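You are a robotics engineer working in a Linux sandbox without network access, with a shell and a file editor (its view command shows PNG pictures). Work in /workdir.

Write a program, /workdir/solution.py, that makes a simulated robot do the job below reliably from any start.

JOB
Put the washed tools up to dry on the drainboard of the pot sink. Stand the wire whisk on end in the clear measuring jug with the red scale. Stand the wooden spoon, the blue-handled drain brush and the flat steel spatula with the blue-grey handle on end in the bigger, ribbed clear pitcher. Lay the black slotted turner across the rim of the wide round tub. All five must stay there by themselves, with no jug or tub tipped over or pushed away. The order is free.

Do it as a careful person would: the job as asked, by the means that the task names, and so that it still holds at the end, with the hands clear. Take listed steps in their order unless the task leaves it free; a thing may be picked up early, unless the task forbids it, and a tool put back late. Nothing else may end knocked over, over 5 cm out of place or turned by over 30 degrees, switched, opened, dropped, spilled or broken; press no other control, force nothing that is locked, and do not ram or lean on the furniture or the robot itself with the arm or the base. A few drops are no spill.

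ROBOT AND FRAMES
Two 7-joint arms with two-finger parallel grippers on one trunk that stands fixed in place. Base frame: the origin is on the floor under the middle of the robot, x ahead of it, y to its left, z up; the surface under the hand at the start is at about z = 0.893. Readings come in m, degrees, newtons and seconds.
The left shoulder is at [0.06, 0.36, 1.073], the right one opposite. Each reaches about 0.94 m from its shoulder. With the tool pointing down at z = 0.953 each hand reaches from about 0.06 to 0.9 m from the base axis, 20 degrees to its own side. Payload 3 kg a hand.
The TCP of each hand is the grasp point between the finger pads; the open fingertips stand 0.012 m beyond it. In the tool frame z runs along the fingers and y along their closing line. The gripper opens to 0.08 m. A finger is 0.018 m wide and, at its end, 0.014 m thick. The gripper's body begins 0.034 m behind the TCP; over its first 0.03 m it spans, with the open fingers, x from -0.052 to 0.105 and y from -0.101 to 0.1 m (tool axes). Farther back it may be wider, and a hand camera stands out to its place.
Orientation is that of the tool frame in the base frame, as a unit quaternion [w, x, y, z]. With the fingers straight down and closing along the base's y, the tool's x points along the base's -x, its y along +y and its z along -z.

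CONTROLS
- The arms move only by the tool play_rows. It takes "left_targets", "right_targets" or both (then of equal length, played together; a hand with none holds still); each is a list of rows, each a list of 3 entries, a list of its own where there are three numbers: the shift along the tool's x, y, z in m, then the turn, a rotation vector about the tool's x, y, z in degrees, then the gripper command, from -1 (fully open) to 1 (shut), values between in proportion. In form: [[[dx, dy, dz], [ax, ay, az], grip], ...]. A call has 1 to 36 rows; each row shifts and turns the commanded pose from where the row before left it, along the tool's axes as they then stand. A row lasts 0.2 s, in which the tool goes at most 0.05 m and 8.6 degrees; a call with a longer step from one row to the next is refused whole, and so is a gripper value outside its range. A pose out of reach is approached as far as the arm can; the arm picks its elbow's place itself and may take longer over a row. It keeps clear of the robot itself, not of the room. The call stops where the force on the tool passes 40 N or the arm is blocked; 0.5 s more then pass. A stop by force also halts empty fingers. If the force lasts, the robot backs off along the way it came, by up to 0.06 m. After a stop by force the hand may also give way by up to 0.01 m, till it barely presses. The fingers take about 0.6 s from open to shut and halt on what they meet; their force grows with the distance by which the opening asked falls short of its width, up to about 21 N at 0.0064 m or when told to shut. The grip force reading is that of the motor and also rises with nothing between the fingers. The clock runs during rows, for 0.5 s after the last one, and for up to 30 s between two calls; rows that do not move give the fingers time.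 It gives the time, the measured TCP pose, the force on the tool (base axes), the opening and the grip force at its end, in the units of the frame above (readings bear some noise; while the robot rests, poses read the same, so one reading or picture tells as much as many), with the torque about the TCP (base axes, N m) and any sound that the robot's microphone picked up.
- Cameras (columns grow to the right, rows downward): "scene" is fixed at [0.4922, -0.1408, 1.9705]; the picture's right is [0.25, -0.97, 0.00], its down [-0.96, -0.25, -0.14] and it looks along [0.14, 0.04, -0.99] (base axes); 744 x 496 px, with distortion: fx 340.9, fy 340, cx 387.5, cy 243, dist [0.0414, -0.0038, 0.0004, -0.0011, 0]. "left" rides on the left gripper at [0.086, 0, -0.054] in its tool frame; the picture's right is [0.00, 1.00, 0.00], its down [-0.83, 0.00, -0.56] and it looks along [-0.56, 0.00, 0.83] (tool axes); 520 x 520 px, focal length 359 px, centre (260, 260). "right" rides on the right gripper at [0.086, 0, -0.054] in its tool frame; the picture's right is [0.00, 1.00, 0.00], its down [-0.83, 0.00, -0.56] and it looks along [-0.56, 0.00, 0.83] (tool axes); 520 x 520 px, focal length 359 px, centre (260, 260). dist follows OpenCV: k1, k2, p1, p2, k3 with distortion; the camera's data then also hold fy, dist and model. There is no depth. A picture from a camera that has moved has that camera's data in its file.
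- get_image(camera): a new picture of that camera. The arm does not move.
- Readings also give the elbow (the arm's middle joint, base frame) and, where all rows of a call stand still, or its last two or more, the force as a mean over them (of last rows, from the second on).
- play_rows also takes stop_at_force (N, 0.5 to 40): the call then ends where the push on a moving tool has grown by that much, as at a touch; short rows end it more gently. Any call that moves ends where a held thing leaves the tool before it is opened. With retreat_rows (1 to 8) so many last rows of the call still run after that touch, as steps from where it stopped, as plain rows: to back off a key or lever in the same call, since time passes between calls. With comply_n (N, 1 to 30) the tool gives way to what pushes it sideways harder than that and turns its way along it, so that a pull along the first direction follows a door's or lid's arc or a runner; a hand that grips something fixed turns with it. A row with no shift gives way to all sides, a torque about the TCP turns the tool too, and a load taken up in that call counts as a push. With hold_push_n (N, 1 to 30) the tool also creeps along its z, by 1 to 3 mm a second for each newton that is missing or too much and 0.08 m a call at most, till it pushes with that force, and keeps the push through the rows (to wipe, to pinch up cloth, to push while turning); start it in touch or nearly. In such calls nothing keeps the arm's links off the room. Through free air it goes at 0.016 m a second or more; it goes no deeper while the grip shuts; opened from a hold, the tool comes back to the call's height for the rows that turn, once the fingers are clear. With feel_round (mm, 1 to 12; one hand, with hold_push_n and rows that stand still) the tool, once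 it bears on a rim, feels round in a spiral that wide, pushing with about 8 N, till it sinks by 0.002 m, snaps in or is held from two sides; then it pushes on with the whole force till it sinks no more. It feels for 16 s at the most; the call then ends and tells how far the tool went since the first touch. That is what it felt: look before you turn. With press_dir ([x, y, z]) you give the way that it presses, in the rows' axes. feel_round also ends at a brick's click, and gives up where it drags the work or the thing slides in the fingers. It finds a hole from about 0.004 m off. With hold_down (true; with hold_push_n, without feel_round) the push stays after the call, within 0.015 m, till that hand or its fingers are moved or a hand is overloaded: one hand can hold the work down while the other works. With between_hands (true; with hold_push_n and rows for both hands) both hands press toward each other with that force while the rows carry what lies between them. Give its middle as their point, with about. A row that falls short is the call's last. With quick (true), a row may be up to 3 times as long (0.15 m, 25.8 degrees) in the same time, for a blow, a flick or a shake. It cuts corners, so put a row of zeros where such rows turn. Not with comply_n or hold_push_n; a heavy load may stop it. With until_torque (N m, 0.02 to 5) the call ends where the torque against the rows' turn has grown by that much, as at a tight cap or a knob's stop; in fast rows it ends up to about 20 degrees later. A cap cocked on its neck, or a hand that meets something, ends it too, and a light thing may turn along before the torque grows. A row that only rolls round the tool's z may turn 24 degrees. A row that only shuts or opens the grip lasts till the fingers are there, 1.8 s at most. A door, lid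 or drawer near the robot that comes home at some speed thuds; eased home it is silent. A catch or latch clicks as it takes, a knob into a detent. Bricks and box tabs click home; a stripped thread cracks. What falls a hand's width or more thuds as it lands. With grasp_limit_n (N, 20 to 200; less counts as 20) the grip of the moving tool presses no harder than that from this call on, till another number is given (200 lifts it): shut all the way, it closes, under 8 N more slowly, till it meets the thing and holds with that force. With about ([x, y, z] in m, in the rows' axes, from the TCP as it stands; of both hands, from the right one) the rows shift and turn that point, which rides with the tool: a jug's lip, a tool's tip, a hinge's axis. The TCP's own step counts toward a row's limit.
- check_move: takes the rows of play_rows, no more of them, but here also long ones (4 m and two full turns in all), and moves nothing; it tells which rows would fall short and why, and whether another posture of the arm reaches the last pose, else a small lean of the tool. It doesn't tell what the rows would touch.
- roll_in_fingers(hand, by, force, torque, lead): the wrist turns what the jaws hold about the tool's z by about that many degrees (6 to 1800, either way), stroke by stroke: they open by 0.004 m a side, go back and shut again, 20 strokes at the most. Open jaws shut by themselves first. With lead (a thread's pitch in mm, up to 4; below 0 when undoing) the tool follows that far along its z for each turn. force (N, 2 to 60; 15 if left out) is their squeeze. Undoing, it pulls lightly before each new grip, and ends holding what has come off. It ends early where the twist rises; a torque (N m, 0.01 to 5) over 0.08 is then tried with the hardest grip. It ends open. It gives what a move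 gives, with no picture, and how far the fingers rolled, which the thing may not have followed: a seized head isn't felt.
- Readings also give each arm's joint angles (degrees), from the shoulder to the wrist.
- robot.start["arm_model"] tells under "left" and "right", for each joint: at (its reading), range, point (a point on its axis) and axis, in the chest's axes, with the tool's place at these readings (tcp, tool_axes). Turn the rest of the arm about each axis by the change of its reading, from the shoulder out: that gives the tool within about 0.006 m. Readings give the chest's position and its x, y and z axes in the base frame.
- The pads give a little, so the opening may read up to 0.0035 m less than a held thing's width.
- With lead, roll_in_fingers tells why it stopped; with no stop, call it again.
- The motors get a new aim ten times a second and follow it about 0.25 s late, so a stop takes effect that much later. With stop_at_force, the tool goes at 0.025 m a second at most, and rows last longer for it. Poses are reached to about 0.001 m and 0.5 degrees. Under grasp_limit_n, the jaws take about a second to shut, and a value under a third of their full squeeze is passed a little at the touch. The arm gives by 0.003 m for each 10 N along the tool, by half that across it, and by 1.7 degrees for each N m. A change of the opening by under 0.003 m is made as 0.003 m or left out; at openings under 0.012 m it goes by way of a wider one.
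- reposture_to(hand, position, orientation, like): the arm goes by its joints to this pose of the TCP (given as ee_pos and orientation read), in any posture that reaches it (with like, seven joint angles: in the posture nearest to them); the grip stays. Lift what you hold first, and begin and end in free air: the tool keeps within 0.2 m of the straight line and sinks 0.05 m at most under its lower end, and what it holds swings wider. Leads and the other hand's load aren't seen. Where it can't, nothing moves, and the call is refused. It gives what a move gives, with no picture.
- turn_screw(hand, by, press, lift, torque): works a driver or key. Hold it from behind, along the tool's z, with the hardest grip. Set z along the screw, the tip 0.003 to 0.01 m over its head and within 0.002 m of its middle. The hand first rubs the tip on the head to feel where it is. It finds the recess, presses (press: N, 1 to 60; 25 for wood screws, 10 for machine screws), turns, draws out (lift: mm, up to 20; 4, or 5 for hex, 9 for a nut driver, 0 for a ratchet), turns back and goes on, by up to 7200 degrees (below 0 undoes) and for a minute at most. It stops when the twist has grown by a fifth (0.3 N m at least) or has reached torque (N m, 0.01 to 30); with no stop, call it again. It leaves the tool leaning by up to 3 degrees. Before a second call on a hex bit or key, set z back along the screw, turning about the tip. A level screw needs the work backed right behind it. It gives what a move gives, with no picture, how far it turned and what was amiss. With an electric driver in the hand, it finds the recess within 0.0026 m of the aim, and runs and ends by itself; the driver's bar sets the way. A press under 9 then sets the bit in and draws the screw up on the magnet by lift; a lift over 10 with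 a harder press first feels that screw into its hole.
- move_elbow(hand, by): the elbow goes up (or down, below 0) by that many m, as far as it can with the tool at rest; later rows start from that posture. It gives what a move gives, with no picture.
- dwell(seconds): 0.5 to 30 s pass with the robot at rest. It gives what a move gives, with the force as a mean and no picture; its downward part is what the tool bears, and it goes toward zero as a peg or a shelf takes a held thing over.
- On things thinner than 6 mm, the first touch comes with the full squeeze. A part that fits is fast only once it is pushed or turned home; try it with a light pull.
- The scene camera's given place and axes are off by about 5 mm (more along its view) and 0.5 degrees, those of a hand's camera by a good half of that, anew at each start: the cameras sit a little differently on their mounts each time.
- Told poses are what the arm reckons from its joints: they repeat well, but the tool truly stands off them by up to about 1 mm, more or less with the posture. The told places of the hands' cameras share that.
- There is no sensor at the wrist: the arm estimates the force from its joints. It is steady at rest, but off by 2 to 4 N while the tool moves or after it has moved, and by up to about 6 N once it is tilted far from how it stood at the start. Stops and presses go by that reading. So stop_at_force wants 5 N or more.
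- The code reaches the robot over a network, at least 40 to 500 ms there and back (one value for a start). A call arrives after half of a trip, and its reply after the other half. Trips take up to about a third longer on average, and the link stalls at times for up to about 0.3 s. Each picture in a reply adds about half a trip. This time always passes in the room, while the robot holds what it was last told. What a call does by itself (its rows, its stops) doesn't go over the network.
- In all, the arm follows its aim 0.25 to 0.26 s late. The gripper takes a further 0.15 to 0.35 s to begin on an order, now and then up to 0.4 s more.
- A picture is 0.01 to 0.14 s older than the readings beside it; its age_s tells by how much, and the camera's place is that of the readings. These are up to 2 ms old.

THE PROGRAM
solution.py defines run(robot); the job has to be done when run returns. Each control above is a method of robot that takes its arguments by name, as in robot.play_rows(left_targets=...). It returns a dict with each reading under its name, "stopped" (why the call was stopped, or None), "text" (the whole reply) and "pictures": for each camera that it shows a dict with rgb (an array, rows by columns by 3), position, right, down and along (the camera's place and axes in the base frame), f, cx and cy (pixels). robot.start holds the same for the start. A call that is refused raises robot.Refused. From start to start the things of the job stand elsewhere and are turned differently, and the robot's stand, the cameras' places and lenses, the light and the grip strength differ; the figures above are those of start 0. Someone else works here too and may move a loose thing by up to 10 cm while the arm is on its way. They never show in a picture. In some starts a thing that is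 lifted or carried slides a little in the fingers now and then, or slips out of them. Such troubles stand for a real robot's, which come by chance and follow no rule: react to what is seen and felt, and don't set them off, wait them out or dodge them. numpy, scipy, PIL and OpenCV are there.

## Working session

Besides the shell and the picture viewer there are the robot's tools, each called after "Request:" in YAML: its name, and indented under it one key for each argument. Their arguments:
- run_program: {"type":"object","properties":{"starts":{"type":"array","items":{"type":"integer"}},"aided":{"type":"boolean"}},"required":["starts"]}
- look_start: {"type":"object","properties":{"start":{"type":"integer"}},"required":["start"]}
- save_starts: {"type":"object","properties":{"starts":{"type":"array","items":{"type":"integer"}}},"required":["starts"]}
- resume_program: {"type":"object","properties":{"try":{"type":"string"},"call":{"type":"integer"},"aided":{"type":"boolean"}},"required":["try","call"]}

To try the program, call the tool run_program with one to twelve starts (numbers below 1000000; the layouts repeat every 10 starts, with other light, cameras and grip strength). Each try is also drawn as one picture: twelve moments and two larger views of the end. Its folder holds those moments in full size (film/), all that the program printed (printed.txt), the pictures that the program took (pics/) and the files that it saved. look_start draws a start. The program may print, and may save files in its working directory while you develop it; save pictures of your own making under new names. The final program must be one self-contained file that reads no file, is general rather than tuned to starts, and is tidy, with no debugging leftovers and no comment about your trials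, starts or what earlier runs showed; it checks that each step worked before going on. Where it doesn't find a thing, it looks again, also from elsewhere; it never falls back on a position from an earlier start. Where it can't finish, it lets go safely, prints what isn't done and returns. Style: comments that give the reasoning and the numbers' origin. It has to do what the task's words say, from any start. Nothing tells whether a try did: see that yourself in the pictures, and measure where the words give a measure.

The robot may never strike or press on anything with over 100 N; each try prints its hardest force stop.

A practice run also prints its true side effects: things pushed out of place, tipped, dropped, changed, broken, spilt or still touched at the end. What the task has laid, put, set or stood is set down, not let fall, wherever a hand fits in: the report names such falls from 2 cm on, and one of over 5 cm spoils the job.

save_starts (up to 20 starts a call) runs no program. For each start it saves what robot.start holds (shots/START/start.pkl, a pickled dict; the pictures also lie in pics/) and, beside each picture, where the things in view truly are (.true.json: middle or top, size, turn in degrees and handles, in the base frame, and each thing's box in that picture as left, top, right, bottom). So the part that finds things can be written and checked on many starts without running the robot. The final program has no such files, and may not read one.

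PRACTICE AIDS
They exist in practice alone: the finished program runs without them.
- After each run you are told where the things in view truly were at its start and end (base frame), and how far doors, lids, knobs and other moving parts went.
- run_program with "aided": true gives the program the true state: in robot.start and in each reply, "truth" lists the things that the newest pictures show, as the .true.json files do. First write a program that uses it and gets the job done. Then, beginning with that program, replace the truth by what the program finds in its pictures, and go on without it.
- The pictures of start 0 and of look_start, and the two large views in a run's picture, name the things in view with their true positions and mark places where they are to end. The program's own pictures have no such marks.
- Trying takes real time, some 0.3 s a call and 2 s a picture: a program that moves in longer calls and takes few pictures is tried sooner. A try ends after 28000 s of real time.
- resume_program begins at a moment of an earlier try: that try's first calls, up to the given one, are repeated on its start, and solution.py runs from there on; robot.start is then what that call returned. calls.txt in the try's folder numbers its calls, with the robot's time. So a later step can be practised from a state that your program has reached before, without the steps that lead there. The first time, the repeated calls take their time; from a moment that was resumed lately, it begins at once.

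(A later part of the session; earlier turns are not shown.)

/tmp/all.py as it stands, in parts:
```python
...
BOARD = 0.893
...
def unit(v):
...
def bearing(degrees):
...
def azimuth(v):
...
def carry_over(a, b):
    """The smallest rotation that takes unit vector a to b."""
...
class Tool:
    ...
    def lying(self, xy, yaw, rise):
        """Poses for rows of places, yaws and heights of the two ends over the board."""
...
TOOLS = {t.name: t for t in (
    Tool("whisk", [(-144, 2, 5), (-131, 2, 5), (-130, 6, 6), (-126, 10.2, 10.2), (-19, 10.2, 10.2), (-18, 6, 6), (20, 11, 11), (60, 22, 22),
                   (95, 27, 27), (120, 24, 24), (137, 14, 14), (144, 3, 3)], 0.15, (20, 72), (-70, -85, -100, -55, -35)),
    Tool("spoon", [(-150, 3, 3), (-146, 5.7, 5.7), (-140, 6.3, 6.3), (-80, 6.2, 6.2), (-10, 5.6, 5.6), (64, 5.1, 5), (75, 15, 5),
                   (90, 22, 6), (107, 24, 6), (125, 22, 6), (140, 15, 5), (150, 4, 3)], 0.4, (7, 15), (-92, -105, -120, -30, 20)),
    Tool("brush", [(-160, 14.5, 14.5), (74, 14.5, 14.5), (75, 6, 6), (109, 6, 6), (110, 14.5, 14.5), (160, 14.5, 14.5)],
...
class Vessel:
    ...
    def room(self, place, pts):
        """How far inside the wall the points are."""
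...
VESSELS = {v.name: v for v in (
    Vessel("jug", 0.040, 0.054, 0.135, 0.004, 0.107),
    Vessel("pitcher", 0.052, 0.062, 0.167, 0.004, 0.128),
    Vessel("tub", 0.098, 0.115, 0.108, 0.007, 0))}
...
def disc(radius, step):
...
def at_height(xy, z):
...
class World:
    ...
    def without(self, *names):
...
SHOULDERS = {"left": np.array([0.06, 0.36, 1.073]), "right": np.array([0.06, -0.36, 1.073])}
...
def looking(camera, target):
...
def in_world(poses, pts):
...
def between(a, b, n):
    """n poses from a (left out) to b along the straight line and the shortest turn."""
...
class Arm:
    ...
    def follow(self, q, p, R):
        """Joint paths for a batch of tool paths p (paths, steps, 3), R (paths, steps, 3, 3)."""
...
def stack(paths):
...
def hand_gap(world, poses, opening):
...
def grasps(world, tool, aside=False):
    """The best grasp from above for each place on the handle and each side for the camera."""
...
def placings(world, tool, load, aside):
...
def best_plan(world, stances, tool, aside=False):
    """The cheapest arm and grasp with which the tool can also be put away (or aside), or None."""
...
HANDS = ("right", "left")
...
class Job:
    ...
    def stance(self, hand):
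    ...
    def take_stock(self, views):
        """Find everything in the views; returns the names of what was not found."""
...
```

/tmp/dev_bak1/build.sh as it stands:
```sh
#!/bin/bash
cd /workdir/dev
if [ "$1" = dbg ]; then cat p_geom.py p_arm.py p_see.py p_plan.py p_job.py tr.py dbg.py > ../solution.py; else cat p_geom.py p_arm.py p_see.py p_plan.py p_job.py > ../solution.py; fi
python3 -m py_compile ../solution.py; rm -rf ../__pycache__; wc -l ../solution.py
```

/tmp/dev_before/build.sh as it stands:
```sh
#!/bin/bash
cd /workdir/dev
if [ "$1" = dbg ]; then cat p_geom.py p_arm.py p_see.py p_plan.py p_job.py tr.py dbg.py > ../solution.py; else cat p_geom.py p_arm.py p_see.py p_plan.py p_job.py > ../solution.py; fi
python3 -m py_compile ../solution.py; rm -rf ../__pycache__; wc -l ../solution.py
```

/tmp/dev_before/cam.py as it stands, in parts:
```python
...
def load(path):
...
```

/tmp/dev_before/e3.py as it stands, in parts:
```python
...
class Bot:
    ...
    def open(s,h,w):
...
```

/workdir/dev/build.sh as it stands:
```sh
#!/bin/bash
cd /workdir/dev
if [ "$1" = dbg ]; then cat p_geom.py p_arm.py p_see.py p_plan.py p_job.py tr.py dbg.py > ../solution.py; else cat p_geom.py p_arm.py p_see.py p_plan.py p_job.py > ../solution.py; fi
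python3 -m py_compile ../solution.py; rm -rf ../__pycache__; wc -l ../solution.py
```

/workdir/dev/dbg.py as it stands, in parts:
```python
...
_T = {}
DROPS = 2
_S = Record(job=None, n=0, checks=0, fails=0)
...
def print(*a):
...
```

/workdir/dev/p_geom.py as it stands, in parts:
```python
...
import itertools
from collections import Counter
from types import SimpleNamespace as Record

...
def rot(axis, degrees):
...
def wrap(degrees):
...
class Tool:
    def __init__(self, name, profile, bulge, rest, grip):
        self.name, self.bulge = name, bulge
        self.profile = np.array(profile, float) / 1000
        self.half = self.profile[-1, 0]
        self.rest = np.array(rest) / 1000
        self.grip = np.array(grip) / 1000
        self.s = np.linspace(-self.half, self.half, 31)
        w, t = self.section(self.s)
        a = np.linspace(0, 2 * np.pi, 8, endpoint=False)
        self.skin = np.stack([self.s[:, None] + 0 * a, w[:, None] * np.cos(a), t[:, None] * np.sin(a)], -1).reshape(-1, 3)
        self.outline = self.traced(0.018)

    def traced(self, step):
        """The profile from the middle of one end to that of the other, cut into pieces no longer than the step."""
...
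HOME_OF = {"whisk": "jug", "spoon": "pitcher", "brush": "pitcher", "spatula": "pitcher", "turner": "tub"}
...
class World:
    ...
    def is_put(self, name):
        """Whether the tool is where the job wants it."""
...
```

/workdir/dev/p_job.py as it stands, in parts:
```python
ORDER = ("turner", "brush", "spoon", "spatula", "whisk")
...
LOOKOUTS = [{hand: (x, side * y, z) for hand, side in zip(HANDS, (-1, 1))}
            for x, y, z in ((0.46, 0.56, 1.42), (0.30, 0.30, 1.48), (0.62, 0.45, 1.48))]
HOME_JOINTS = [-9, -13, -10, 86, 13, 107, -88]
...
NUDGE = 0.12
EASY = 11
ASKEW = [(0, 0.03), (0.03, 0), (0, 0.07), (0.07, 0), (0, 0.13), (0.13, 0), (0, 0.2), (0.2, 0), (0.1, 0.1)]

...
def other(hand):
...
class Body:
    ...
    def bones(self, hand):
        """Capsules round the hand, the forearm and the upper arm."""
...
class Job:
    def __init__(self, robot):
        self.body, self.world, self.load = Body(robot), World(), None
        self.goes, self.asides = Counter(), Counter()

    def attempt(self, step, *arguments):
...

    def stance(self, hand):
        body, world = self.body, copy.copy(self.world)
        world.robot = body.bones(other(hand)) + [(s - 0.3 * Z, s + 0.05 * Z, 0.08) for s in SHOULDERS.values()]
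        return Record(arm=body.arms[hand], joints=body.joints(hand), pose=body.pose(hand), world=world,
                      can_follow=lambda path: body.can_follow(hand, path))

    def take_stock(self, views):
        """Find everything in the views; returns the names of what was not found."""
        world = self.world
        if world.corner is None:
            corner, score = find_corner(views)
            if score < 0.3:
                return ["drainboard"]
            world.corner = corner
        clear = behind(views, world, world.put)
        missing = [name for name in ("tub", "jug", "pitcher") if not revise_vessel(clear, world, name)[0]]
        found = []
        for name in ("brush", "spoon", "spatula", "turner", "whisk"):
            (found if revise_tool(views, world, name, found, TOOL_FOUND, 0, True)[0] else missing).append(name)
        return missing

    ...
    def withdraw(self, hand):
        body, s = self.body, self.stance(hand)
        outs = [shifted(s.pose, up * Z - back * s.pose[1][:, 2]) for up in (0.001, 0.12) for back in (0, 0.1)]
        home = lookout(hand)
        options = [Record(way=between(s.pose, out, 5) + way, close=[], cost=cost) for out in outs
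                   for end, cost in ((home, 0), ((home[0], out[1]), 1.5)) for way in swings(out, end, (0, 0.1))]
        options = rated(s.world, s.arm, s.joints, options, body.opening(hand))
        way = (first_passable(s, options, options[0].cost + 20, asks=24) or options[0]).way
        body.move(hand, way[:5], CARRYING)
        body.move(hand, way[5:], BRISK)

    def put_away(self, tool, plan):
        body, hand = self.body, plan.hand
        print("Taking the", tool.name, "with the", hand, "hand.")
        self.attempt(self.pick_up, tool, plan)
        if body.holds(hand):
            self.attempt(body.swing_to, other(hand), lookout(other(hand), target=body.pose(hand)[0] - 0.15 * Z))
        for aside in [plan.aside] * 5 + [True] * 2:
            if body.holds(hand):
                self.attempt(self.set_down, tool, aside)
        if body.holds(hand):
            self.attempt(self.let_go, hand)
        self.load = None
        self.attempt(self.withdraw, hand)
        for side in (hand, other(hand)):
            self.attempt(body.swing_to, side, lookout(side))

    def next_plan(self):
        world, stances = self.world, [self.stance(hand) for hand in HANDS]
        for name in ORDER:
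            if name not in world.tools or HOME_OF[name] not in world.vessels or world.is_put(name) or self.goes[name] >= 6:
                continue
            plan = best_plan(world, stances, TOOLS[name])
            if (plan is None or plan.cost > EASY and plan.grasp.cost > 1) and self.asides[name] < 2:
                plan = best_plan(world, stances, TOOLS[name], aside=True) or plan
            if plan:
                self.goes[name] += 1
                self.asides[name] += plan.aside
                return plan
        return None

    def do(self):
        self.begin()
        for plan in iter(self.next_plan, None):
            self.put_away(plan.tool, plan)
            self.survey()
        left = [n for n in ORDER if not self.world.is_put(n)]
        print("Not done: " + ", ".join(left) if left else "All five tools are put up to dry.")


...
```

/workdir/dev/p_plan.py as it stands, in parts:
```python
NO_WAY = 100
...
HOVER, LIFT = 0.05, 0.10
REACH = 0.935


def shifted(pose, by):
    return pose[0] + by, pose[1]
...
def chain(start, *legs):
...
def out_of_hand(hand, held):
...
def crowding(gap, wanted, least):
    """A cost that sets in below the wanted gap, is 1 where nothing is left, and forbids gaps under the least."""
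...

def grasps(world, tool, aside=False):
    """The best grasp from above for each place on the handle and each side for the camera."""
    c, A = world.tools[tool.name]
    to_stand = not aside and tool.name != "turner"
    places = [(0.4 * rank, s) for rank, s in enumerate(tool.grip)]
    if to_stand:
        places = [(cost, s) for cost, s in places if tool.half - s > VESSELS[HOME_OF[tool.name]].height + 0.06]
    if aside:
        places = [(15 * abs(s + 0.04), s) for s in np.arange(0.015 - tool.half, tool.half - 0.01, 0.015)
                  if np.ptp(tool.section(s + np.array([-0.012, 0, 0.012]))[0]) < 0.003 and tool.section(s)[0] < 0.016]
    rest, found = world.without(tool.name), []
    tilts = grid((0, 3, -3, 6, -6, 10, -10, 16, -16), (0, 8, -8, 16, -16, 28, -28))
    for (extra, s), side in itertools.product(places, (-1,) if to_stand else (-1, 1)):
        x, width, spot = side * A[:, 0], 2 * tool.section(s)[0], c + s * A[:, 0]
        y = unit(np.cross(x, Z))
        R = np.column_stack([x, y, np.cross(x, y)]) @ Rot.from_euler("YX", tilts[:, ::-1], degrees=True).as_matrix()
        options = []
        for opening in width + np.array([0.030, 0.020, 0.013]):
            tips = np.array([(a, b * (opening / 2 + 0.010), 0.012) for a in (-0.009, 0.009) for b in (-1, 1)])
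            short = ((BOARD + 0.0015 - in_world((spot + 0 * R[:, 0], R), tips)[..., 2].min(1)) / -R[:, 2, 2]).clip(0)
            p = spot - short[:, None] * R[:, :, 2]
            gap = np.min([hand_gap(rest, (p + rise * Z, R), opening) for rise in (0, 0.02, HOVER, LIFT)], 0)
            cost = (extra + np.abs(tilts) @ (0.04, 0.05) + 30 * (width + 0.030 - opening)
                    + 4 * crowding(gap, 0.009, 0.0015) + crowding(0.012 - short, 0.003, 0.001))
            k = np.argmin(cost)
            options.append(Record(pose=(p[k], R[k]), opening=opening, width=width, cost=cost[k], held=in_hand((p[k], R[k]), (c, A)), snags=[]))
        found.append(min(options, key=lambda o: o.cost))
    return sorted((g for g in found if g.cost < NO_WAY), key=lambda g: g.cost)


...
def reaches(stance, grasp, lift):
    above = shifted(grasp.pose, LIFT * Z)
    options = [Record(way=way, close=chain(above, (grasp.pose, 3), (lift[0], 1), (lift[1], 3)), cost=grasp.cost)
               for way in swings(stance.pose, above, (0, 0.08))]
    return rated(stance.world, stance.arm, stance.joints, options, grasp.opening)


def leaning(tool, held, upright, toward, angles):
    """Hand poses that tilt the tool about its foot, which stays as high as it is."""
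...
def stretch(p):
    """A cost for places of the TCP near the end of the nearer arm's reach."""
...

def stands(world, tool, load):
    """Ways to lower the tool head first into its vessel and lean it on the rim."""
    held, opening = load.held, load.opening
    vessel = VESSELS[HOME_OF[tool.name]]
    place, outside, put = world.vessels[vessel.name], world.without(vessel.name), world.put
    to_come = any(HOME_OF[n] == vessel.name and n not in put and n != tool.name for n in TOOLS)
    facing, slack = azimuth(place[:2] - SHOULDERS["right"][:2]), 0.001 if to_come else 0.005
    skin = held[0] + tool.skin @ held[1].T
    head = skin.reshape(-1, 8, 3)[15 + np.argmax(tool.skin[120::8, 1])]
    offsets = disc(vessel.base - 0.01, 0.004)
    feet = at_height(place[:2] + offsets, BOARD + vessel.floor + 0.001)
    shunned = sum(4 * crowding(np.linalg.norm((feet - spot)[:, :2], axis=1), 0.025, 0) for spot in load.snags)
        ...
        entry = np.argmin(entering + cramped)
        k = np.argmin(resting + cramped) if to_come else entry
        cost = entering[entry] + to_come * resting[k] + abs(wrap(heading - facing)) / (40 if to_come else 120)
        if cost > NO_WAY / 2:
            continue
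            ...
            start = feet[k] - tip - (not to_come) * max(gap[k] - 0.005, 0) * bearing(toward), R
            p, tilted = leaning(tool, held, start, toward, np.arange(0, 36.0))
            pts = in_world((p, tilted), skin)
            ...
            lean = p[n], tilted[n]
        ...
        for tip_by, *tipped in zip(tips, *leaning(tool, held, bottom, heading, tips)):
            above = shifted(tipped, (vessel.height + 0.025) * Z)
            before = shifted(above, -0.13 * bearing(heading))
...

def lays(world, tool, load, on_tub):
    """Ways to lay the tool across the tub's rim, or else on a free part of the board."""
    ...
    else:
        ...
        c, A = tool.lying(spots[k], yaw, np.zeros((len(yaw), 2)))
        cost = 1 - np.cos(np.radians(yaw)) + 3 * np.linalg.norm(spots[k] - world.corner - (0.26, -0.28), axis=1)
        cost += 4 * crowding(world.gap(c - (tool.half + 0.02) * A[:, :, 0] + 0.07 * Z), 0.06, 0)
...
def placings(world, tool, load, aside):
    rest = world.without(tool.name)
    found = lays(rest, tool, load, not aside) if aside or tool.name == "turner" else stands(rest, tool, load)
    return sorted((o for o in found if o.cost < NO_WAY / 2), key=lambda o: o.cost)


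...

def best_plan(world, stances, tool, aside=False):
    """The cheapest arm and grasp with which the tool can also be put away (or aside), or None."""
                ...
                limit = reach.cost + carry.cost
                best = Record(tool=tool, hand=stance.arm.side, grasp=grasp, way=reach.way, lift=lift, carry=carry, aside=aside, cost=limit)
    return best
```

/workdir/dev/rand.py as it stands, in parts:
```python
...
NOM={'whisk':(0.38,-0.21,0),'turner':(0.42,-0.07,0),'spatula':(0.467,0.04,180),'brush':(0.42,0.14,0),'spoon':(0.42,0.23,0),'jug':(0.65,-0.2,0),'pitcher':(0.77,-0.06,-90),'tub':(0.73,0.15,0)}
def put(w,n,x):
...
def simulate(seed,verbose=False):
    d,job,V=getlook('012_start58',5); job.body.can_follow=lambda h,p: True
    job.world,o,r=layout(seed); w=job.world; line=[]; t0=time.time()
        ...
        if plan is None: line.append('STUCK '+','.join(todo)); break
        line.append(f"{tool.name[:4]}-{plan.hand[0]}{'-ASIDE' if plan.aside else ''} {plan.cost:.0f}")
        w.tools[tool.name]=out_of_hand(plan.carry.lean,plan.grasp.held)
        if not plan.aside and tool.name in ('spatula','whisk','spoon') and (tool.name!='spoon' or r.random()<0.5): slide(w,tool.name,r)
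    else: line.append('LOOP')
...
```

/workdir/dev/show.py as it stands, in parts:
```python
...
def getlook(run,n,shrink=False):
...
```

```bash
cd /workdir; export OMP_NUM_THREADS=1; cat > /tmp/t1.py <<'E'
exec(open('/tmp/rd.py').read())
d,job,V=getlook('014_start74',16); job.body.can_follow=lambda h,p: True
job.take_stock(V); w=job.world
tool=TOOLS['spatula']; vessel=VESSELS['pitcher']; place=w.vessels['pitcher']
for g in grasps(w,tool):
    e=placings(w,tool,g,False); print('grasp',g.cost,g.held[0],len(e),[(round(o.cost,1),round(azimuth(o.bottom[1][:,2]))) for o in e[:6]])
world=w.without('spatula'); outside=world.without('pitcher')
for g in grasps(w,tool):
  held=g.held; opening=g.opening
  skin = held[0] + tool.skin @ held[1].T
  head = skin.reshape(-1, 8, 3)[15 + np.argmax(tool.skin[120::8, 1])]
  offsets = disc(vessel.base - 0.01, 0.004); feet = at_height(place[:2] + offsets, BOARD + vessel.floor + 0.001)
  for heading in np.arange(-75,90,15):
    R = np.column_stack([Z, bearing(heading - 90), bearing(heading)]) @ carry_over(held[1][:, 0], -X)
    tip = R @ (held[0] + tool.half * held[1][:, 0])
    outline = at_height((feet[:, None] + head @ R.T - tip)[..., :2], BOARD + 0.02)
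    gap = np.minimum(outside.gap(outline + np.arange(0, 0.22, 0.02)[:, None, None, None] * Z).min((0, 2)), vessel.room(place, outline).min(1))
    hg=hand_gap(world, (feet - tip, R), opening); k=np.argmax(gap); j=np.argmax(np.minimum(gap+0.007,hg))
    print(heading,(offsets[k]*1000).round(),round(gap[k]*1000),round(hg[k]*1000),'|',(offsets[j]*1000).round(),round(gap[j]*1000),round(hg[j]*1000))
  break
E
python3 /tmp/t1.py; python3 -c "import mujoco" 2>&1 | tail -1
```

```text
grasp 0.0 [-0.066 -0.     0.008] 18 [(np.float64(11.5), 98), (np.float64(11.6), 98), (np.float64(11.9), 98), (np.float64(12.0), 98), (np.float64(12.0), 98), (np.float64(12.1), 98)]
grasp 0.4 [-0.085  0.     0.007] 21 [(np.float64(7.2), 68), (np.float64(7.7), 68), (np.float64(7.7), 68), (np.float64(10.5), 98), (np.float64(10.7), 98), (np.float64(10.7), 98)]
grasp 0.8 [-0.11  -0.     0.007] 30 [(np.float64(4.7), 83), (np.float64(4.9), 83), (np.float64(5.1), 83), (np.float64(5.2), 83), (np.float64(5.2), 83), (np.float64(5.4), 68)]
-75 [  8. -40.] 3 -23 | [-4. 40.] 1 -1
-60 [ 20. -36.] -1 -15 | [ 28. -28.] -3 -14
-45 [20. 16.] -2 -34 | [40. -8.] -10 -14
-30 [16. 24.] -1 -36 | [-40.  -4.] -14 -19
-15 [12. 24.] -1 -40 | [ 24. -32.] -12 -15
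0 [ 8. 28.] -1 -29 | [ 40. -12.] -3 -12
15 [32. 20.] 1 -27 | [-36. -20.] -5 -1
30 [24. 24.] 5 -36 | [  0. -32.] -3 5
45 [24. 24.] 10 -26 | [  4. -24.] 0 23
60 [16. 24.] 12 -1 | [16. 12.] 2 10
75 [ 8. 32.] 10 9 | [16. 24.] 8 15
```

```bash
cd /workdir; export OMP_NUM_THREADS=1; cat > dev/crowd.py <<'E'
import sys
exec(open('/workdir/dev/rand.py').read())
def drop_in(w,name,r,toward=None):
    v=VESSELS['pitcher']; place=w.vessels['pitcher']; t=TOOLS[name]; rad={'brush':0.0145,'spoon':0.006,'spatula':0.004}[name]
    for _ in range(300):
        az=r.uniform(-180,180) if toward is None else toward+r.normal()*35
        mouth=at_height(place[:2],BOARD+v.height)+bearing(az)*(v.rim-0.002-rad*1.1)
        foot=at_height(place[:2],BOARD+v.floor+0.003)-bearing(az+r.normal()*30)*r.uniform(0.015,0.036 if name=='brush' else 0.042)
        down=unit(foot-mouth); flat=unit(np.cross(down,bearing(az+90+r.normal()*40))); B=np.stack([down,np.cross(flat,down),flat],-1)
        pose=(foot-t.half*down,B); pts=pose[0]+t.skin@B.T
        if w.without(name,'pitcher').gap(pts).min()>-0.001 and v.room(place,pts[pts[:,2]<BOARD+0.1]).min()>-0.001:
            w.tools[name]=pose; return True
    return False
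def crowded(seed,last,toward):
    d,job,V=getlook('012_start58',5); job.body.can_follow=lambda h,p: True
    r=np.random.default_rng(seed); o=np.array([r.choice([0,0.05,0.1]),r.choice([-0.05,0,0.05]),0]); w=job.world=World(); w.corner=o[:2]+(0.202,0.30)
    for n,x in NOM.items(): put(w,n,o+x)
    c,A=TOOLS['turner'].lying(w.vessels['tub'][None,:2],np.array([r.choice([70,130])]),np.full((1,2),0.108)); w.tools['turner']=(c[0],A[0])
    for n,tw in zip([n for n in ('brush','spoon','spatula') if n!=last],toward): drop_in(w,n,r,tw)
    t0=time.time(); p=best_plan(w,[job.stance(h) for h in HANDS],TOOLS[last]); return job,p,time.time()-t0
if 'crowd.py' in sys.argv[0]:
    last=sys.argv[1]; toward=[None if a=='-' else float(a) for a in sys.argv[2:4]]
    res=[crowded(s,last,toward) for s in range(int(sys.argv[4]),int(sys.argv[5]))]
    print(last,toward,' '.join('X' if p is None else f'{p.cost:.0f}' for _,p,_ in res),'| none',sum(p is None for _,p,_ in res),'>15',sum(p is not None and p.cost>15 for _,p,_ in res),'time',np.mean([t for *_,t in res]).round(1))
E
(python3 dev/crowd.py spatula - 20 0 40 & python3 dev/crowd.py brush 20 20 0 40; wait); (python3 dev/crowd.py spatula 20 20 0 40 & python3 dev/crowd.py brush - - 0 40; wait)
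```

```text
spatula [None, 20.0] 12 5 11 4 X 24 3 3 3 8 11 3 3 3 6 8 4 16 12 7 3 3 12 6 8 4 14 18 3 7 9 3 11 X 3 X 10 7 2 36 | none 3 >15 4 time 3.6
brush [20.0, 20.0] 9 6 6 23 5 25 8 12 12 7 11 20 8 12 9 8 4 16 19 16 13 6 12 6 22 13 4 9 17 12 4 19 6 9 13 11 18 21 20 7 | none 0 >15 12 time 4.2
spatula [20.0, 20.0] 3 5 3 3 4 24 2 10 6 5 7 3 5 7 3 6 12 16 6 3 3 8 6 11 10 8 9 7 6 7 12 8 13 12 12 5 20 4 7 9 | none 0 >15 3 time 3.6
brush [None, None] 11 12 X 16 27 13 9 11 22 14 13 16 33 12 7 16 18 8 10 8 24 20 19 17 13 13 X 9 22 10 4 6 6 11 8 11 20 26 22 6 | none 2 >15 15 time 4.9
```

```bash
cd /workdir; export OMP_NUM_THREADS=1; python3 - <<'E'
def rep(a,b):
    global s
    assert s.count(a)==1,(a,s.count(a)); s=s.replace(a,b)
p='/workdir/dev/p_plan.py'; s=open(p).read()
a=s.index('def stands(world'); b=s.index('def lays(world')
s=s[:a]+'''def way_in(world, tool, load, R, rest_near):
    """With the hand turned so: where on the vessel's floor the foot is best brought down, and where it is best left."""
    vessel, (middle, axes) = VESSELS[HOME_OF[tool.name]], load.held
    place, up = world.vessels[vessel.name], -R @ axes[:, 0]
    feet = at_height(place[:2] + disc(vessel.base - 0.01, 0.004), BOARD + vessel.floor + 0.001)
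    hands = feet + tool.half * up - R @ middle
    head = feet[:, None] + (tool.head * (0, 1, 1)) @ (R @ axes).T + np.arange(0.015, 0.24, 0.02)[:, None, None, None] * up
    gap = np.minimum(world.without(vessel.name).gap(head), vessel.room(place, head)).min((0, 2))
    tight = 10 * crowding(gap, 0.009, -0.004) + stretch(hands)
    cramped = 5 * crowding(hand_gap(world, (hands, R), load.opening), 0.015, 0.003)
    entering = tight + 100 * (0.025 - gap.clip(0, 0.025))
    entering += sum(4 * crowding(np.linalg.norm((feet - spot)[:, :2], axis=1), 0.025, 0) for spot in load.snags)
    entry = rest = np.argmin(entering + cramped)
    cost = entering[entry] + 60 * (1 - up[2])
    if rest_near is not None:
        resting = tight + 100 * np.linalg.norm(feet[:, :2] - rest_near, axis=1)
        rest = np.argmin(resting + cramped)
        cost += resting[rest]
    return Record(bottom=(hands[entry], R), rest=(hands[rest], R), up=up, gaps=gap[[entry, rest]], cost=cost, cramped=cramped[entry])


def stands(world, tool, load):
    """Ways to lower the tool head first into its vessel and lean it on the rim."""
    held, vessel = load.held, VESSELS[HOME_OF[tool.name]]
    place, outside, put = world.vessels[vessel.name], world.without(vessel.name), world.put
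    mates = [n for n in TOOLS if HOME_OF[n] == vessel.name and n != tool.name]
    to_come, facing = not put.issuperset(mates), azimuth(place[:2] - SHOULDERS["right"][:2])
    rest_near, slack = (place[:2] + 0.013 * bearing(facing)[:2], 0.002) if to_come else (None, 0.005)
    skin = held[0] + tool.skin @ held[1].T

    def squeeze(path, things, steps, allowed):
        (p,), (R,) = stack([path])
        return (5 * crowding(hand_gap(world, (p, R), load.opening).min(), 0.02, 0.003)
                + 4 * crowding(things.gap(in_world((p[:steps], R[:steps]), skin)).min() - min(allowed, 0), 0.006, -0.002))

    found = []
    for heading in facing + np.arange(-90, 91, 15):
        upright = np.column_stack([Z, bearing(heading - 90), bearing(heading)]) @ carry_over(held[1][:, 0], -X)
        way = way_in(world, tool, load, upright, rest_near)
        if way.cost + way.cramped > 4 and put.intersection(mates):
            slanted = [way_in(world, tool, load, rot(bearing(heading + side), 12) @ upright, rest_near) for side in range(0, 360, 60)]
            way = min([way] + slanted, key=lambda w: w.cost + w.cramped)
        cost = way.cost + abs(wrap(heading - facing)) / (40 if to_come else 120)
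        if cost > NO_WAY / 2:
            continue
        leans = []
        for toward in heading + np.arange(-180, 180, 15):
            start = shifted(way.rest, -(not to_come) * max(way.gaps[1] - 0.005, 0) * bearing(toward))
            p, R = leaning(tool, held, start, toward, np.arange(0, 44.0))
            pts = in_world((p, R), skin)
            at_rim = np.abs(pts[..., 2] - BOARD - vessel.height + 0.02) < 0.025
            n = max(np.argmax(np.append(np.where(at_rim, vessel.room(place, pts), 1).min(1) < slack, True)) - 1, 0)
            lean, up = (p[n], R[n]), -R[n] @ held[1][:, 0]
            clear = shifted(lean, 0.01 * Z - 0.07 * lean[1][:, 2])
            tail = chain(way.bottom, (lean, 3), (clear, 3))
            extra = squeeze([way.bottom] + tail, outside, 4, way.gaps[1]) + stretch(lean[0])
            extra += 1.5 * (1 - np.cos(np.radians(azimuth(up) - facing))) if to_come else 0.4 * (1 - np.cos(np.radians(azimuth(up) - heading)))
            extra += 8 * crowding(np.hypot(*up[:2]), 0.17, 0)
            if vessel.name == "pitcher" and "jug" in world.vessels and "whisk" not in put:
                extra += 3 * max(0, 1 - abs(wrap(azimuth(up) - azimuth(world.vessels["jug"] - place))) / 70)
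            leans.append(Record(lean=lean, clear=clear, tail=tail, cost=cost + extra))
        tips = np.array([0, -15, 15])
        for tip_by, *tipped in zip(tips, *leaning(tool, held, way.bottom, heading, tips)):
            above = shifted(tipped, (vessel.height + 0.025) * way.up / way.up[2])
            before = shifted(above, -0.13 * bearing(heading))
            lead = chain(before, (above, 5), (way.bottom, 5))
            extra = squeeze(lead, world, len(lead), way.gaps[0]) + abs(tip_by) / 30
            found += [Record(before=before, above=above, bottom=way.bottom, lean=o.lean, clear=o.clear, close=lead + o.tail, cost=o.cost + extra)
                      for o in sorted(leans, key=lambda o: o.cost)[:3]]
    return found


'''+s[b:]
rep('''cost=grasp.cost)
               for way''','''cost=grasp.cost + stance.handicap)
               for way''')
rep('aside=aside, cost=limit)','aside=aside, taking=reach.cost, cost=limit)')
open(p,'w').write(s)
p='/workdir/dev/p_geom.py'; s=open(p).read()
rep('''        self.outline = self.traced(0.018)
''','''        self.head = self.skin.reshape(-1, 8, 3)[15 + np.argmax(w[15:])]
        self.outline = self.traced(0.018)
''')
open(p,'w').write(s)
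p='/workdir/dev/p_job.py'; s=open(p).read()
rep('''    def stance(self, hand):''','''    def stance(self, hand, tool=None):''')
rep('''        world.robot = body.bones(other(hand)) + [(s - 0.3 * Z, s + 0.05 * Z, 0.08) for s in SHOULDERS.values()]
''','''        world.robot = body.bones(other(hand)) + [(SHOULDERS[side] - 0.3 * Z, SHOULDERS[side] + 0.05 * Z, radius)
                                                 for side, radius in ((hand, 0.08), (other(hand), 0.11))]
''')
rep('''world=world,
                      can_follow''','''world=world,
                      handicap=8 * self.balks[tool, hand], can_follow''')
rep('self.goes, self.asides = Counter(), Counter()','self.goes, self.asides, self.balks = Counter(), Counter(), Counter()')
rep('''        self.attempt(self.pick_up, tool, plan)
''','''        self.attempt(self.pick_up, tool, plan)
        self.balks[tool, hand] += self.load is None
''')
rep('''        world, stances = self.world, [self.stance(hand) for hand in HANDS]
''','''        world = self.world
''')
rep('''            plan = best_plan(world, stances, TOOLS[name])
''','''            stances = [self.stance(hand, TOOLS[name]) for hand in HANDS]
            plan = best_plan(world, stances, TOOLS[name])
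''')
rep('plan.grasp.cost > 1)','plan.taking > 2.5)')
open(p,'w').write(s)
E
(python3 dev/crowd.py spatula - 20 0 40 & python3 dev/crowd.py spatula - - 0 40; wait)
cat > /tmp/t1.py <<'E'
exec(open('/tmp/rd.py').read())
d,job,V=getlook('014_start74',16); job.body.can_follow=lambda h,p: True
job.take_stock(V); w=job.world
p=job.next_plan(); print(p.tool.name,p.hand,p.aside,p.cost,azimuth(p.carry.bottom[1][:,2]))
d,job,V=getlook('014_start71',13); job.body.can_follow=lambda h,p: True
job.take_stock(V); w=job.world
p=job.next_plan(); print(p.tool.name,p.hand,p.aside,p.cost,azimuth(p.carry.bottom[1][:,2]))
E
python3 /tmp/t1.py
```

```text
spatula [None, 20.0] 19 5 11 4 X 25 3 3 3 8 11 3 3 3 6 8 4 16 12 7 3 3 12 6 8 4 14 18 3 9 9 3 13 X 3 X 11 7 2 36 | none 3 >15 5 time 6.5
spatula [None, None] X 13 11 26 X 28 17 4 9 X 31 9 5 20 X 14 4 4 31 8 6 3 5 23 3 8 13 6 3 3 4 X 13 25 3 X 11 7 25 3 | none 6 >15 9 time 7.4
spatula left False 37.0964915130154 23.891474863652295
spoon right True 1.245514804855148 81.87785289416317
```

```bash
cd /workdir; export OMP_NUM_THREADS=1; cat > /tmp/t1.py <<'E'
exec(open('/workdir/dev/crowd.py').read())
for seed,tw in ((4,(None,20)),(33,(None,20)),(35,(None,20)),(0,(None,None)),(9,(None,None)),(14,(None,None))):
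    job,p,_=crowded(seed,'spatula',tw); w=job.world; tool=TOOLS['spatula']; place=w.vessels['pitcher']
    print('seed',seed,place,[(n,round(azimuth(-w.tools[n][1][:,0])),round(np.degrees(np.arccos(-w.tools[n][1][2,0])))) for n in ('brush','spoon')])
    facing=azimuth(place[:2] - SHOULDERS["right"][:2])
    for g in grasps(w,tool):
        e=placings(w,tool,g,False); best={}
        for o in e: best.setdefault(round(azimuth(o.bottom[1][:,1])+90),round(float(o.cost)))
        row=[]
        for heading in facing+np.arange(-90,91,15):
            upright = np.column_stack([Z, bearing(heading - 90), bearing(heading)]) @ carry_over(g.held[1][:, 0], -X)
            ws=[way_in(w.without('spatula'),tool,g,R,None) for R in [upright]+[rot(bearing(heading + side), 12) @ upright for side in range(0, 360, 60)]]
            row.append(f'{heading:.0f}:{ws[0].cost+ws[0].cramped:.0f}/{min(x.cost+x.cramped for x in ws):.0f}')
        print('  ',round(g.held[0][0],3),best,'\n      ',' '.join(row))
E
python3 /tmp/t1.py
```

```text
seed 4 [  0.87  -0.01 -90.  ] [('brush', 179, 24), ('spoon', -3, 26)]
   -0.066 {-67: 7, -52: 26, 113: 38} 
       -67:4/4 -52:15/15 -37:537/537 -22:544/538 -7:558/547 8:552/538 23:539/537 38:526/526 53:20/20 68:15/8 83:11/11 98:20/19 113:524/23
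   -0.084 {-67: 6, -52: 24} 
       -67:4/4 -52:14/14 -37:537/537 -22:543/535 -7:560/546 8:552/536 23:535/533 38:527/23 53:20/20 68:15/15 83:11/9 98:16/16 113:22/22
   -0.097 {} 
       -67:511/511 -52:515/515 -37:531/531 -22:544/536 -7:560/549 8:557/538 23:533/533 38:530/530 53:527/527 68:17/17 83:16/16 98:21/21 113:522/522
seed 33 [  0.87  -0.06 -90.  ] [('brush', 147, 24), ('spoon', -65, 29)]
   -0.066 {50: 3, 35: 4, 65: 6, 20: 12} 
       -70:530/530 -55:536/536 -40:563/545 -25:560/545 -10:536/536 5:525/525 20:7/7 35:2/2 50:1/1 65:3/3 80:516/24 95:527/523 110:535/525
   -0.084 {50: 3, 35: 4, 65: 6, 20: 11} 
       -70:531/531 -55:534/534 -40:563/548 -25:560/547 -10:536/536 5:523/523 20:6/6 35:2/2 50:1/1 65:3/3 80:515/18 95:528/519 110:534/521
   -0.097 {} 
       -70:535/535 -55:542/537 -40:563/553 -25:566/552 -10:537/537 5:526/526 20:6/6 35:12/12 50:512/512 65:10/10 80:520/517 95:528/518 110:537/521
seed 35 [  0.77  -0.06 -90.  ] [('brush', 163, 21), ('spoon', 12, 23)]
   -0.066 {98: 13, 38: 17, 53: 21, 113: 26, -67: 28} 
       -67:17/17 -52:539/537 -37:550/547 -22:546/544 -7:542/542 8:535/534 23:518/518 38:9/9 53:12/12 68:12/8 83:3/3 98:7/7 113:13/13
   -0.084 {98: 13, 38: 16, 68: 21, 53: 21, 113: 25} 
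       -67:15/15 -52:539/538 -37:546/542 -22:546/546 -7:541/541 8:536/536 23:517/517 38:9/9 53:12/12 68:11/10 83:3/3 98:7/7 113:13/13
   -0.097 {98: 18, 68: 25, 83: 28, 113: 30, 52: 36} 
       -67:519/519 -52:537/537 -37:544/539 -22:550/540 -7:540/538 8:537/537 23:518/518 38:515/515 53:519/23 68:12/12 83:14/14 98:7/7 113:22/22
seed 0 [  0.87  -0.06 -90.  ] [('brush', -164, 25), ('spoon', 73, 22)]
   -0.066 {80: 3, 95: 4, 110: 8, 65: 15} 
       -70:520/19 -55:522/24 -40:21/13 -25:526/526 -10:535/535 5:561/535 20:561/545 35:542/529 50:530/530 65:8/8 80:2/2 95:1/1 110:3/3
   -0.084 {80: 3, 95: 4, 110: 8, 65: 16, -54: 37} 
       -70:520/20 -55:525/21 -40:20/11 -25:524/524 -10:537/536 5:561/535 20:561/544 35:542/525 50:531/531 65:9/9 80:2/2 95:1/1 110:2/2
   -0.097 {80: 7, 95: 7} 
       -70:519/519 -55:528/528 -40:19/19 -25:528/524 -10:539/532 5:559/539 20:559/547 35:548/530 50:537/533 65:14/14 80:4/4 95:2/2 110:7/7
seed 9 [  0.82  -0.01 -90.  ] [('brush', 45, 25), ('spoon', -156, 25)]
   -0.066 {115: 9, 100: 9, 70: 14, 85: 15, -50: 17, 55: 32} 
       -65:18/13 -50:10/10 -35:17/17 -20:517/517 -5:527/21 10:529/19 25:528/522 40:527/526 55:15/15 70:8/8 85:8/8 100:6/6 115:13/5
   -0.084 {115: 9, 100: 9, 70: 15, 85: 15, -50: 17, 55: 32} 
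       -65:14/8 -50:10/10 -35:17/17 -20:516/516 -5:527/21 10:532/20 25:530/524 40:524/524 55:15/15 70:8/8 85:8/8 100:6/6 115:13/5
   -0.097 {115: 15, 100: 16, 70: 17, 85: 20, -50: 23} 
       -65:14/14 -50:10/10 -35:516/20 -20:527/527 -5:528/525 10:533/528 25:533/528 40:522/522 55:520/520 70:9/9 85:10/10 100:6/6 115:521/9
seed 14 [  0.77  -0.01 -90.  ] [('brush', 41, 18), ('spoon', 163, 27)]
   -0.066 {56: 2, 71: 3, 41: 4, 86: 6, 101: 7, 117: 19, -64: 36} 
       -64:25/25 -49:522/522 -34:527/526 -19:536/525 -4:532/522 11:514/514 26:514/18 41:2/2 56:2/2 71:3/3 86:4/4 101:5/5 116:21/10
   -0.084 {56: 2, 71: 3, 41: 4, 86: 6, 101: 7, 117: 19, -64: 35} 
       -64:23/23 -49:522/522 -34:527/527 -19:537/527 -4:532/522 11:512/512 26:513/16 41:2/2 56:2/2 71:3/3 86:4/4 101:5/5 116:21/10
   -0.097 {71: 7, 86: 11, 101: 13, 41: 19, 117: 25, 56: 28} 
       -64:527/527 -49:529/529 -34:534/532 -19:537/534 -4:532/529 11:514/514 26:519/519 41:509/11 56:510/20 71:4/4 86:6/6 101:5/5 116:529/14
```

```bash
cd /workdir; export OMP_NUM_THREADS=1; python3 - <<'E'
def rep(a,b):
    global s
    assert s.count(a)==1,(a,s.count(a)); s=s.replace(a,b)
p='/workdir/dev/p_plan.py'; s=open(p).read()
rep('''    above = shifted(grasp.pose, LIFT * Z)
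''','''    above = shifted(grasp.pose, LIFT * Z)
    cost = grasp.cost + 8 * sum(np.linalg.norm(grasp.pose[0] - spot) < 0.03 for spot in stance.balks)
''')
rep('cost=grasp.cost + stance.handicap)','cost=cost)')
rep('aside=aside, taking=reach.cost, cost=limit)','aside=aside, cost=limit)')
rep('def lays(world, tool, load, on_tub):','def lays(world, tool, load, aside):')
rep('''    held, opening = load.held, load.opening
    if on_tub:''','''    held, opening, on_tub = load.held, load.opening, aside is None
    if on_tub:''')
rep('cost = 1 - np.cos(np.radians(yaw)) + 3','cost = 3 * (1 - np.cos(np.radians(yaw - aside))) + 3')
rep('found = lays(rest, tool, load, not aside) if aside or tool.name == "turner" else stands(rest, tool, load)',
    'found = stands(rest, tool, load) if aside is None and tool.name != "turner" else lays(rest, tool, load, aside)')
rep('def best_plan(world, stances, tool, aside=False):','def best_plan(world, stances, tool, aside=None):')
rep('def grasps(world, tool, aside=False):','def grasps(world, tool, aside=None):')
rep('to_stand = not aside and','to_stand = aside is None and')
rep('    if aside:\n        places','    if aside is not None:\n        places')
s+='''

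def best_step(world, stances, tool):
    """The plan to put the tool away or, where that is hard and goes better from a new place, to lay it aside first."""
    best = best_plan(world, stances, tool)
    for yaw in (0, 180, 60, -60):
        if best and best.cost < EASY:
            break
        first, then = best_plan(world, stances, tool, yaw), world.without()
        if first:
            then.tools[tool.name] = out_of_hand(first.carry.bottom, first.grasp.held)
            second = best_plan(then, stances, tool)
            if second and (not best or first.cost + second.cost + 4 < best.cost):
                best = first
                best.cost += second.cost
    return best
'''
rep('REACH = 0.935\n','REACH = 0.935\nEASY = 11\nSLANT=0\n')
rep('if way.cost + way.cramped > 4 and','if SLANT and way.cost + way.cramped > 4 and')
open(p,'w').write(s)
p='/workdir/dev/p_job.py'; s=open(p).read()
rep('EASY = 11\n','')
rep('def stance(self, hand, tool=None):','def stance(self, hand):')
rep('handicap=8 * self.balks[tool, hand], ','balks=self.balks[hand], ')
rep('self.goes, self.asides, self.balks = Counter(), Counter(), Counter()','self.goes, self.balks = dict.fromkeys(ORDER, 0), {hand: [] for hand in HANDS}')
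rep('''        self.balks[tool, hand] += self.load is None
''','''        if self.load is None:
            self.balks[hand].append(plan.grasp.pose[0])
''')
rep('[plan.aside] * 5 + [True] * 2','[plan.aside] * 5 + [0, 180]')
a=s.index('    def next_plan'); b=s.index('    def do(self)')
s=s[:a]+'''    def next_plan(self):
        world, stances = self.world, [self.stance(hand) for hand in HANDS]
        for name in ORDER:
            if name in world.tools and HOME_OF[name] in world.vessels and not world.is_put(name) and self.goes[name] < 6:
                plan = best_step(world, stances, TOOLS[name])
                if plan:
                    self.goes[name] += 1
                    return plan
        return None

'''+s[b:]
open(p,'w').write(s)
p='/workdir/dev/p_geom.py'; s=open(p).read()
rep('from collections import Counter\n','')
open(p,'w').write(s)
p='/workdir/dev/crowd.py'; s=open(p).read()
rep('p=best_plan(','p=best_step(')
rep("f'{p.cost:.0f}'","f'{p.cost:.0f}'+('' if p.aside is None else f'a{p.aside}')")
rep("    last=sys.argv[1];","    SLANT=int(sys.argv[6]); last=sys.argv[1];")
open(p,'w').write(s)
p='/workdir/dev/rand.py'; s=open(p).read()
rep("if plan.aside else","if plan.aside is not None else"); rep("if not plan.aside and","if plan.aside is None and")
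open(p,'w').write(s)
E
(timeout 570 python3 dev/crowd.py spatula - - 0 30 0 & timeout 570 python3 dev/crowd.py spatula - - 0 30 1; wait)
```

```text
spatula [None, None] 19a0 13 11 26a0 9a0 8a0 17 4 9 18a0 32 9 5 8a0 5a0 8a0 4 4 31 8 6 3 5 10a0 3 8 13 6 3 3 | none 0 >15 6 time 12.6
```

```bash
cd /workdir; export OMP_NUM_THREADS=1; python3 - <<'E'
def rep(a,b):
    global s
    assert s.count(a)==1,(a,s.count(a)); s=s.replace(a,b)
p='/workdir/dev/p_plan.py'; s=open(p).read()
a=s.index('        if SLANT and'); b=s.index('        cost = way.cost + abs(')
s=s[:a]+s[b:]
rep('SLANT=0\n','')
a=s.index('def way_in'); b=s.index('def stands(world')
s=s[:a]+'''def way_in(world, tool, load, heading, rest_near):
    """With the tool upright and the fingers on this heading: where its foot is best brought down, and where best left."""
    vessel, (middle, axes) = VESSELS[HOME_OF[tool.name]], load.held
    place = world.vessels[vessel.name]
    R = np.column_stack([Z, bearing(heading - 90), bearing(heading)]) @ carry_over(axes[:, 0], -X)
    feet = at_height(place[:2] + disc(vessel.base - 0.01, 0.004), BOARD + vessel.floor + 0.001)
    hands = feet + tool.half * Z - R @ middle
    head = feet[:, None] + (tool.head * (0, 1, 1)) @ (R @ axes).T + np.arange(0.015, 0.24, 0.02)[:, None, None, None] * Z
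    gap = np.minimum(world.without(vessel.name).gap(head).min((0, 2)), vessel.room(place, head[0]).min(1))
    tight = 10 * crowding(gap, 0.009, -0.004) + stretch(hands)
    cramped = 5 * crowding(hand_gap(world, (hands, R), load.opening), 0.015, 0.003)
    entering = tight + 100 * (0.025 - gap.clip(0, 0.025))
    entering += sum(4 * crowding(np.linalg.norm((feet - spot)[:, :2], axis=1), 0.025, 0) for spot in load.snags)
    entry = rest = np.argmin(entering + cramped)
    cost = entering[entry]
    if rest_near is not None:
        resting = tight + 100 * np.linalg.norm(feet[:, :2] - rest_near, axis=1)
        rest = np.argmin(resting + cramped)
        cost += resting[rest]
    return Record(bottom=(hands[entry], R), rest=(hands[rest], R), gaps=gap[[entry, rest]], cost=cost)


'''+s[b:]
rep('''        upright = np.column_stack([Z, bearing(heading - 90), bearing(heading)]) @ carry_over(held[1][:, 0], -X)
        way = way_in(world, tool, load, upright, rest_near)
''','''        way = way_in(world, tool, load, heading, rest_near)
''')
rep('(vessel.height + 0.025) * way.up / way.up[2]','(vessel.height + 0.025) * Z')
rep('np.arange(0, 44.0)','np.arange(0, 36.0)')
rep('''    mates = [n for n in TOOLS if HOME_OF[n] == vessel.name and n != tool.name]
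    to_come, facing = not put.issuperset(mates), azimuth(place[:2] - SHOULDERS["right"][:2])
''','''    to_come = any(HOME_OF[n] == vessel.name for n in set(TOOLS) - put - {tool.name})
    facing = azimuth(place[:2] - SHOULDERS["right"][:2])
''')
open(p,'w').write(s)
p='/workdir/dev/crowd.py'; s=open(p).read()
rep("    SLANT=int(sys.argv[6]); last","    last")
open(p,'w').write(s)
p='/workdir/dev/dbg.py'; s=open(p).read()
rep("DROPS = 2","DROPS = 0")
open(p,'w').write(s)
E
cat > /tmp/t1.py <<'E'
exec(open('/workdir/dev/rand.py').read())
d,job,V=getlook('014_start70',1)
for hand in HANDS:
  s=job.stance(hand); side=1 if hand=='left' else -1
  for cam in [(0.30,0.30,1.48),(0.62,0.45,1.48),(0.62,0.50,1.36),(0.66,0.52,1.30),(0.56,0.45,1.45),(0.58,0.42,1.36)]:
    pose=looking(np.array(cam)*(1,side,1),(0.63,0.02*side,0.99)); P,RR=stack([between(s.pose,pose,20)]); q,room,links=s.arm.follow(s.joints,P,RR)
    print(hand,cam,room.round(),np.degrees(q[0,-1]).round(),pose[0].round(2))
for seed in (4,18,72,0,7,34): simulate(seed)
E
python3 /tmp/t1.py; tail -30 runs/014_start70/calls.txt | head -20
```

```text
right (0.3, 0.3, 1.48) [58.] [ -6. -31.  13.  93.  12. 111. -30.] [ 0.37 -0.24  1.44]
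right (0.62, 0.45, 1.48) [-90.] [ -1.  29.  -7.  20.  13. 131. -87.] [ 0.62 -0.36  1.44]
right (0.62, 0.5, 1.36) [41.] [ -1.   8. -12.  70.  20. 105. -97.] [ 0.62 -0.4   1.34]
right (0.66, 0.52, 1.3) [41.] [  -3.   14.  -14.   70.   27.  104. -105.] [ 0.65 -0.42  1.29]
right (0.56, 0.45, 1.45) [33.] [  2.   4.  -7.  62.  11. 113. -81.] [ 0.58 -0.36  1.41]
right (0.58, 0.42, 1.36) [56.] [  3.  -2.  -5.  85.  13.  96. -83.] [ 0.59 -0.32  1.33]
left (0.3, 0.3, 1.48) [58.] [ -8. -32.  14.  93.  13. 111. -31.] [0.37 0.24 1.44]
left (0.62, 0.45, 1.48) [-90.] [ -2.  28.  -4.  21.  11. 130. -87.] [0.62 0.36 1.44]
left (0.62, 0.5, 1.36) [41.] [ -3.   8. -10.  70.  20. 105. -97.] [0.62 0.4  1.34]
left (0.66, 0.52, 1.3) [41.] [  -5.   14.  -12.   70.   26.  104. -105.] [0.65 0.42 1.29]
left (0.56, 0.45, 1.45) [33.] [  0.   4.  -5.  62.  10. 113. -81.] [0.58 0.36 1.41]
left (0.58, 0.42, 1.36) [56.] [  1.  -2.  -2.  85.  13.  96. -83.] [0.59 0.32 1.33]
4 [0.1  0.05] turn-l 1 | brus-r 5 | spoo-r 9 | spat-r 7 | whis-r 3 12s
18 [0.1 0. ] turn-l 3 | brus-r 7 | spoo-r 9 | spat-r 24 | whis-r 3 39s
72 [0.1  0.05] turn-l 1 | brus-r 8 | spoo-r 13 | spat-r 17 | whis-r 3 70s
0 [0.1 0. ] turn-l 2 | brus-l-ASIDE 4 | brus-r 2 | spoo-l-ASIDE 10 | spoo-r 7 | spat-l 3 | whis-r 5 28s
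7 [0.1 0. ] turn-l 2 | brus-r-ASIDE 6 | brus-r 5 | spoo-r 8 | spat-r 4 | whis-r 4 23s
34 [ 0.   -0.05] turn-l 1 | brus-l 2 | spoo-r-ASIDE 8 | spoo-l 7 | spat-r 5 | whis-l 11 19s
205 463.3 s play_rows
206 464.5 s play_rows
207 465.9 s play_rows
208 467.3 s play_rows
209 467.7 s check_move
210 468.9 s play_rows
211 472.5 s play_rows
212 473.9 s reposture_to
213 475.0 s reposture_to
214 475.3 s get_image
215 475.8 s get_image
216 476.2 s get_image
217 488.8 s reposture_to
218 490.9 s reposture_to
219 491.2 s get_image
220 491.7 s get_image
221 492.1 s get_image
222 494.6 s reposture_to
223 496.7 s reposture_to
224 497.0 s get_image
```

```bash
cd /workdir; sed -i 's/(0.62, 0.45, 1.48))\]/(0.58, 0.42, 1.36))]/' dev/p_job.py; grep -n "LOOKOUTS = " -A1 dev/p_job.py; dev/build.sh dbg
```

```text
5:LOOKOUTS = [{hand: (x, side * y, z) for hand, side in zip(HANDS, (-1, 1))}
6-            for x, y, z in ((0.46, 0.56, 1.42), (0.30, 0.30, 1.48), (0.58, 0.42, 1.36))]
1447 ../solution.py
```

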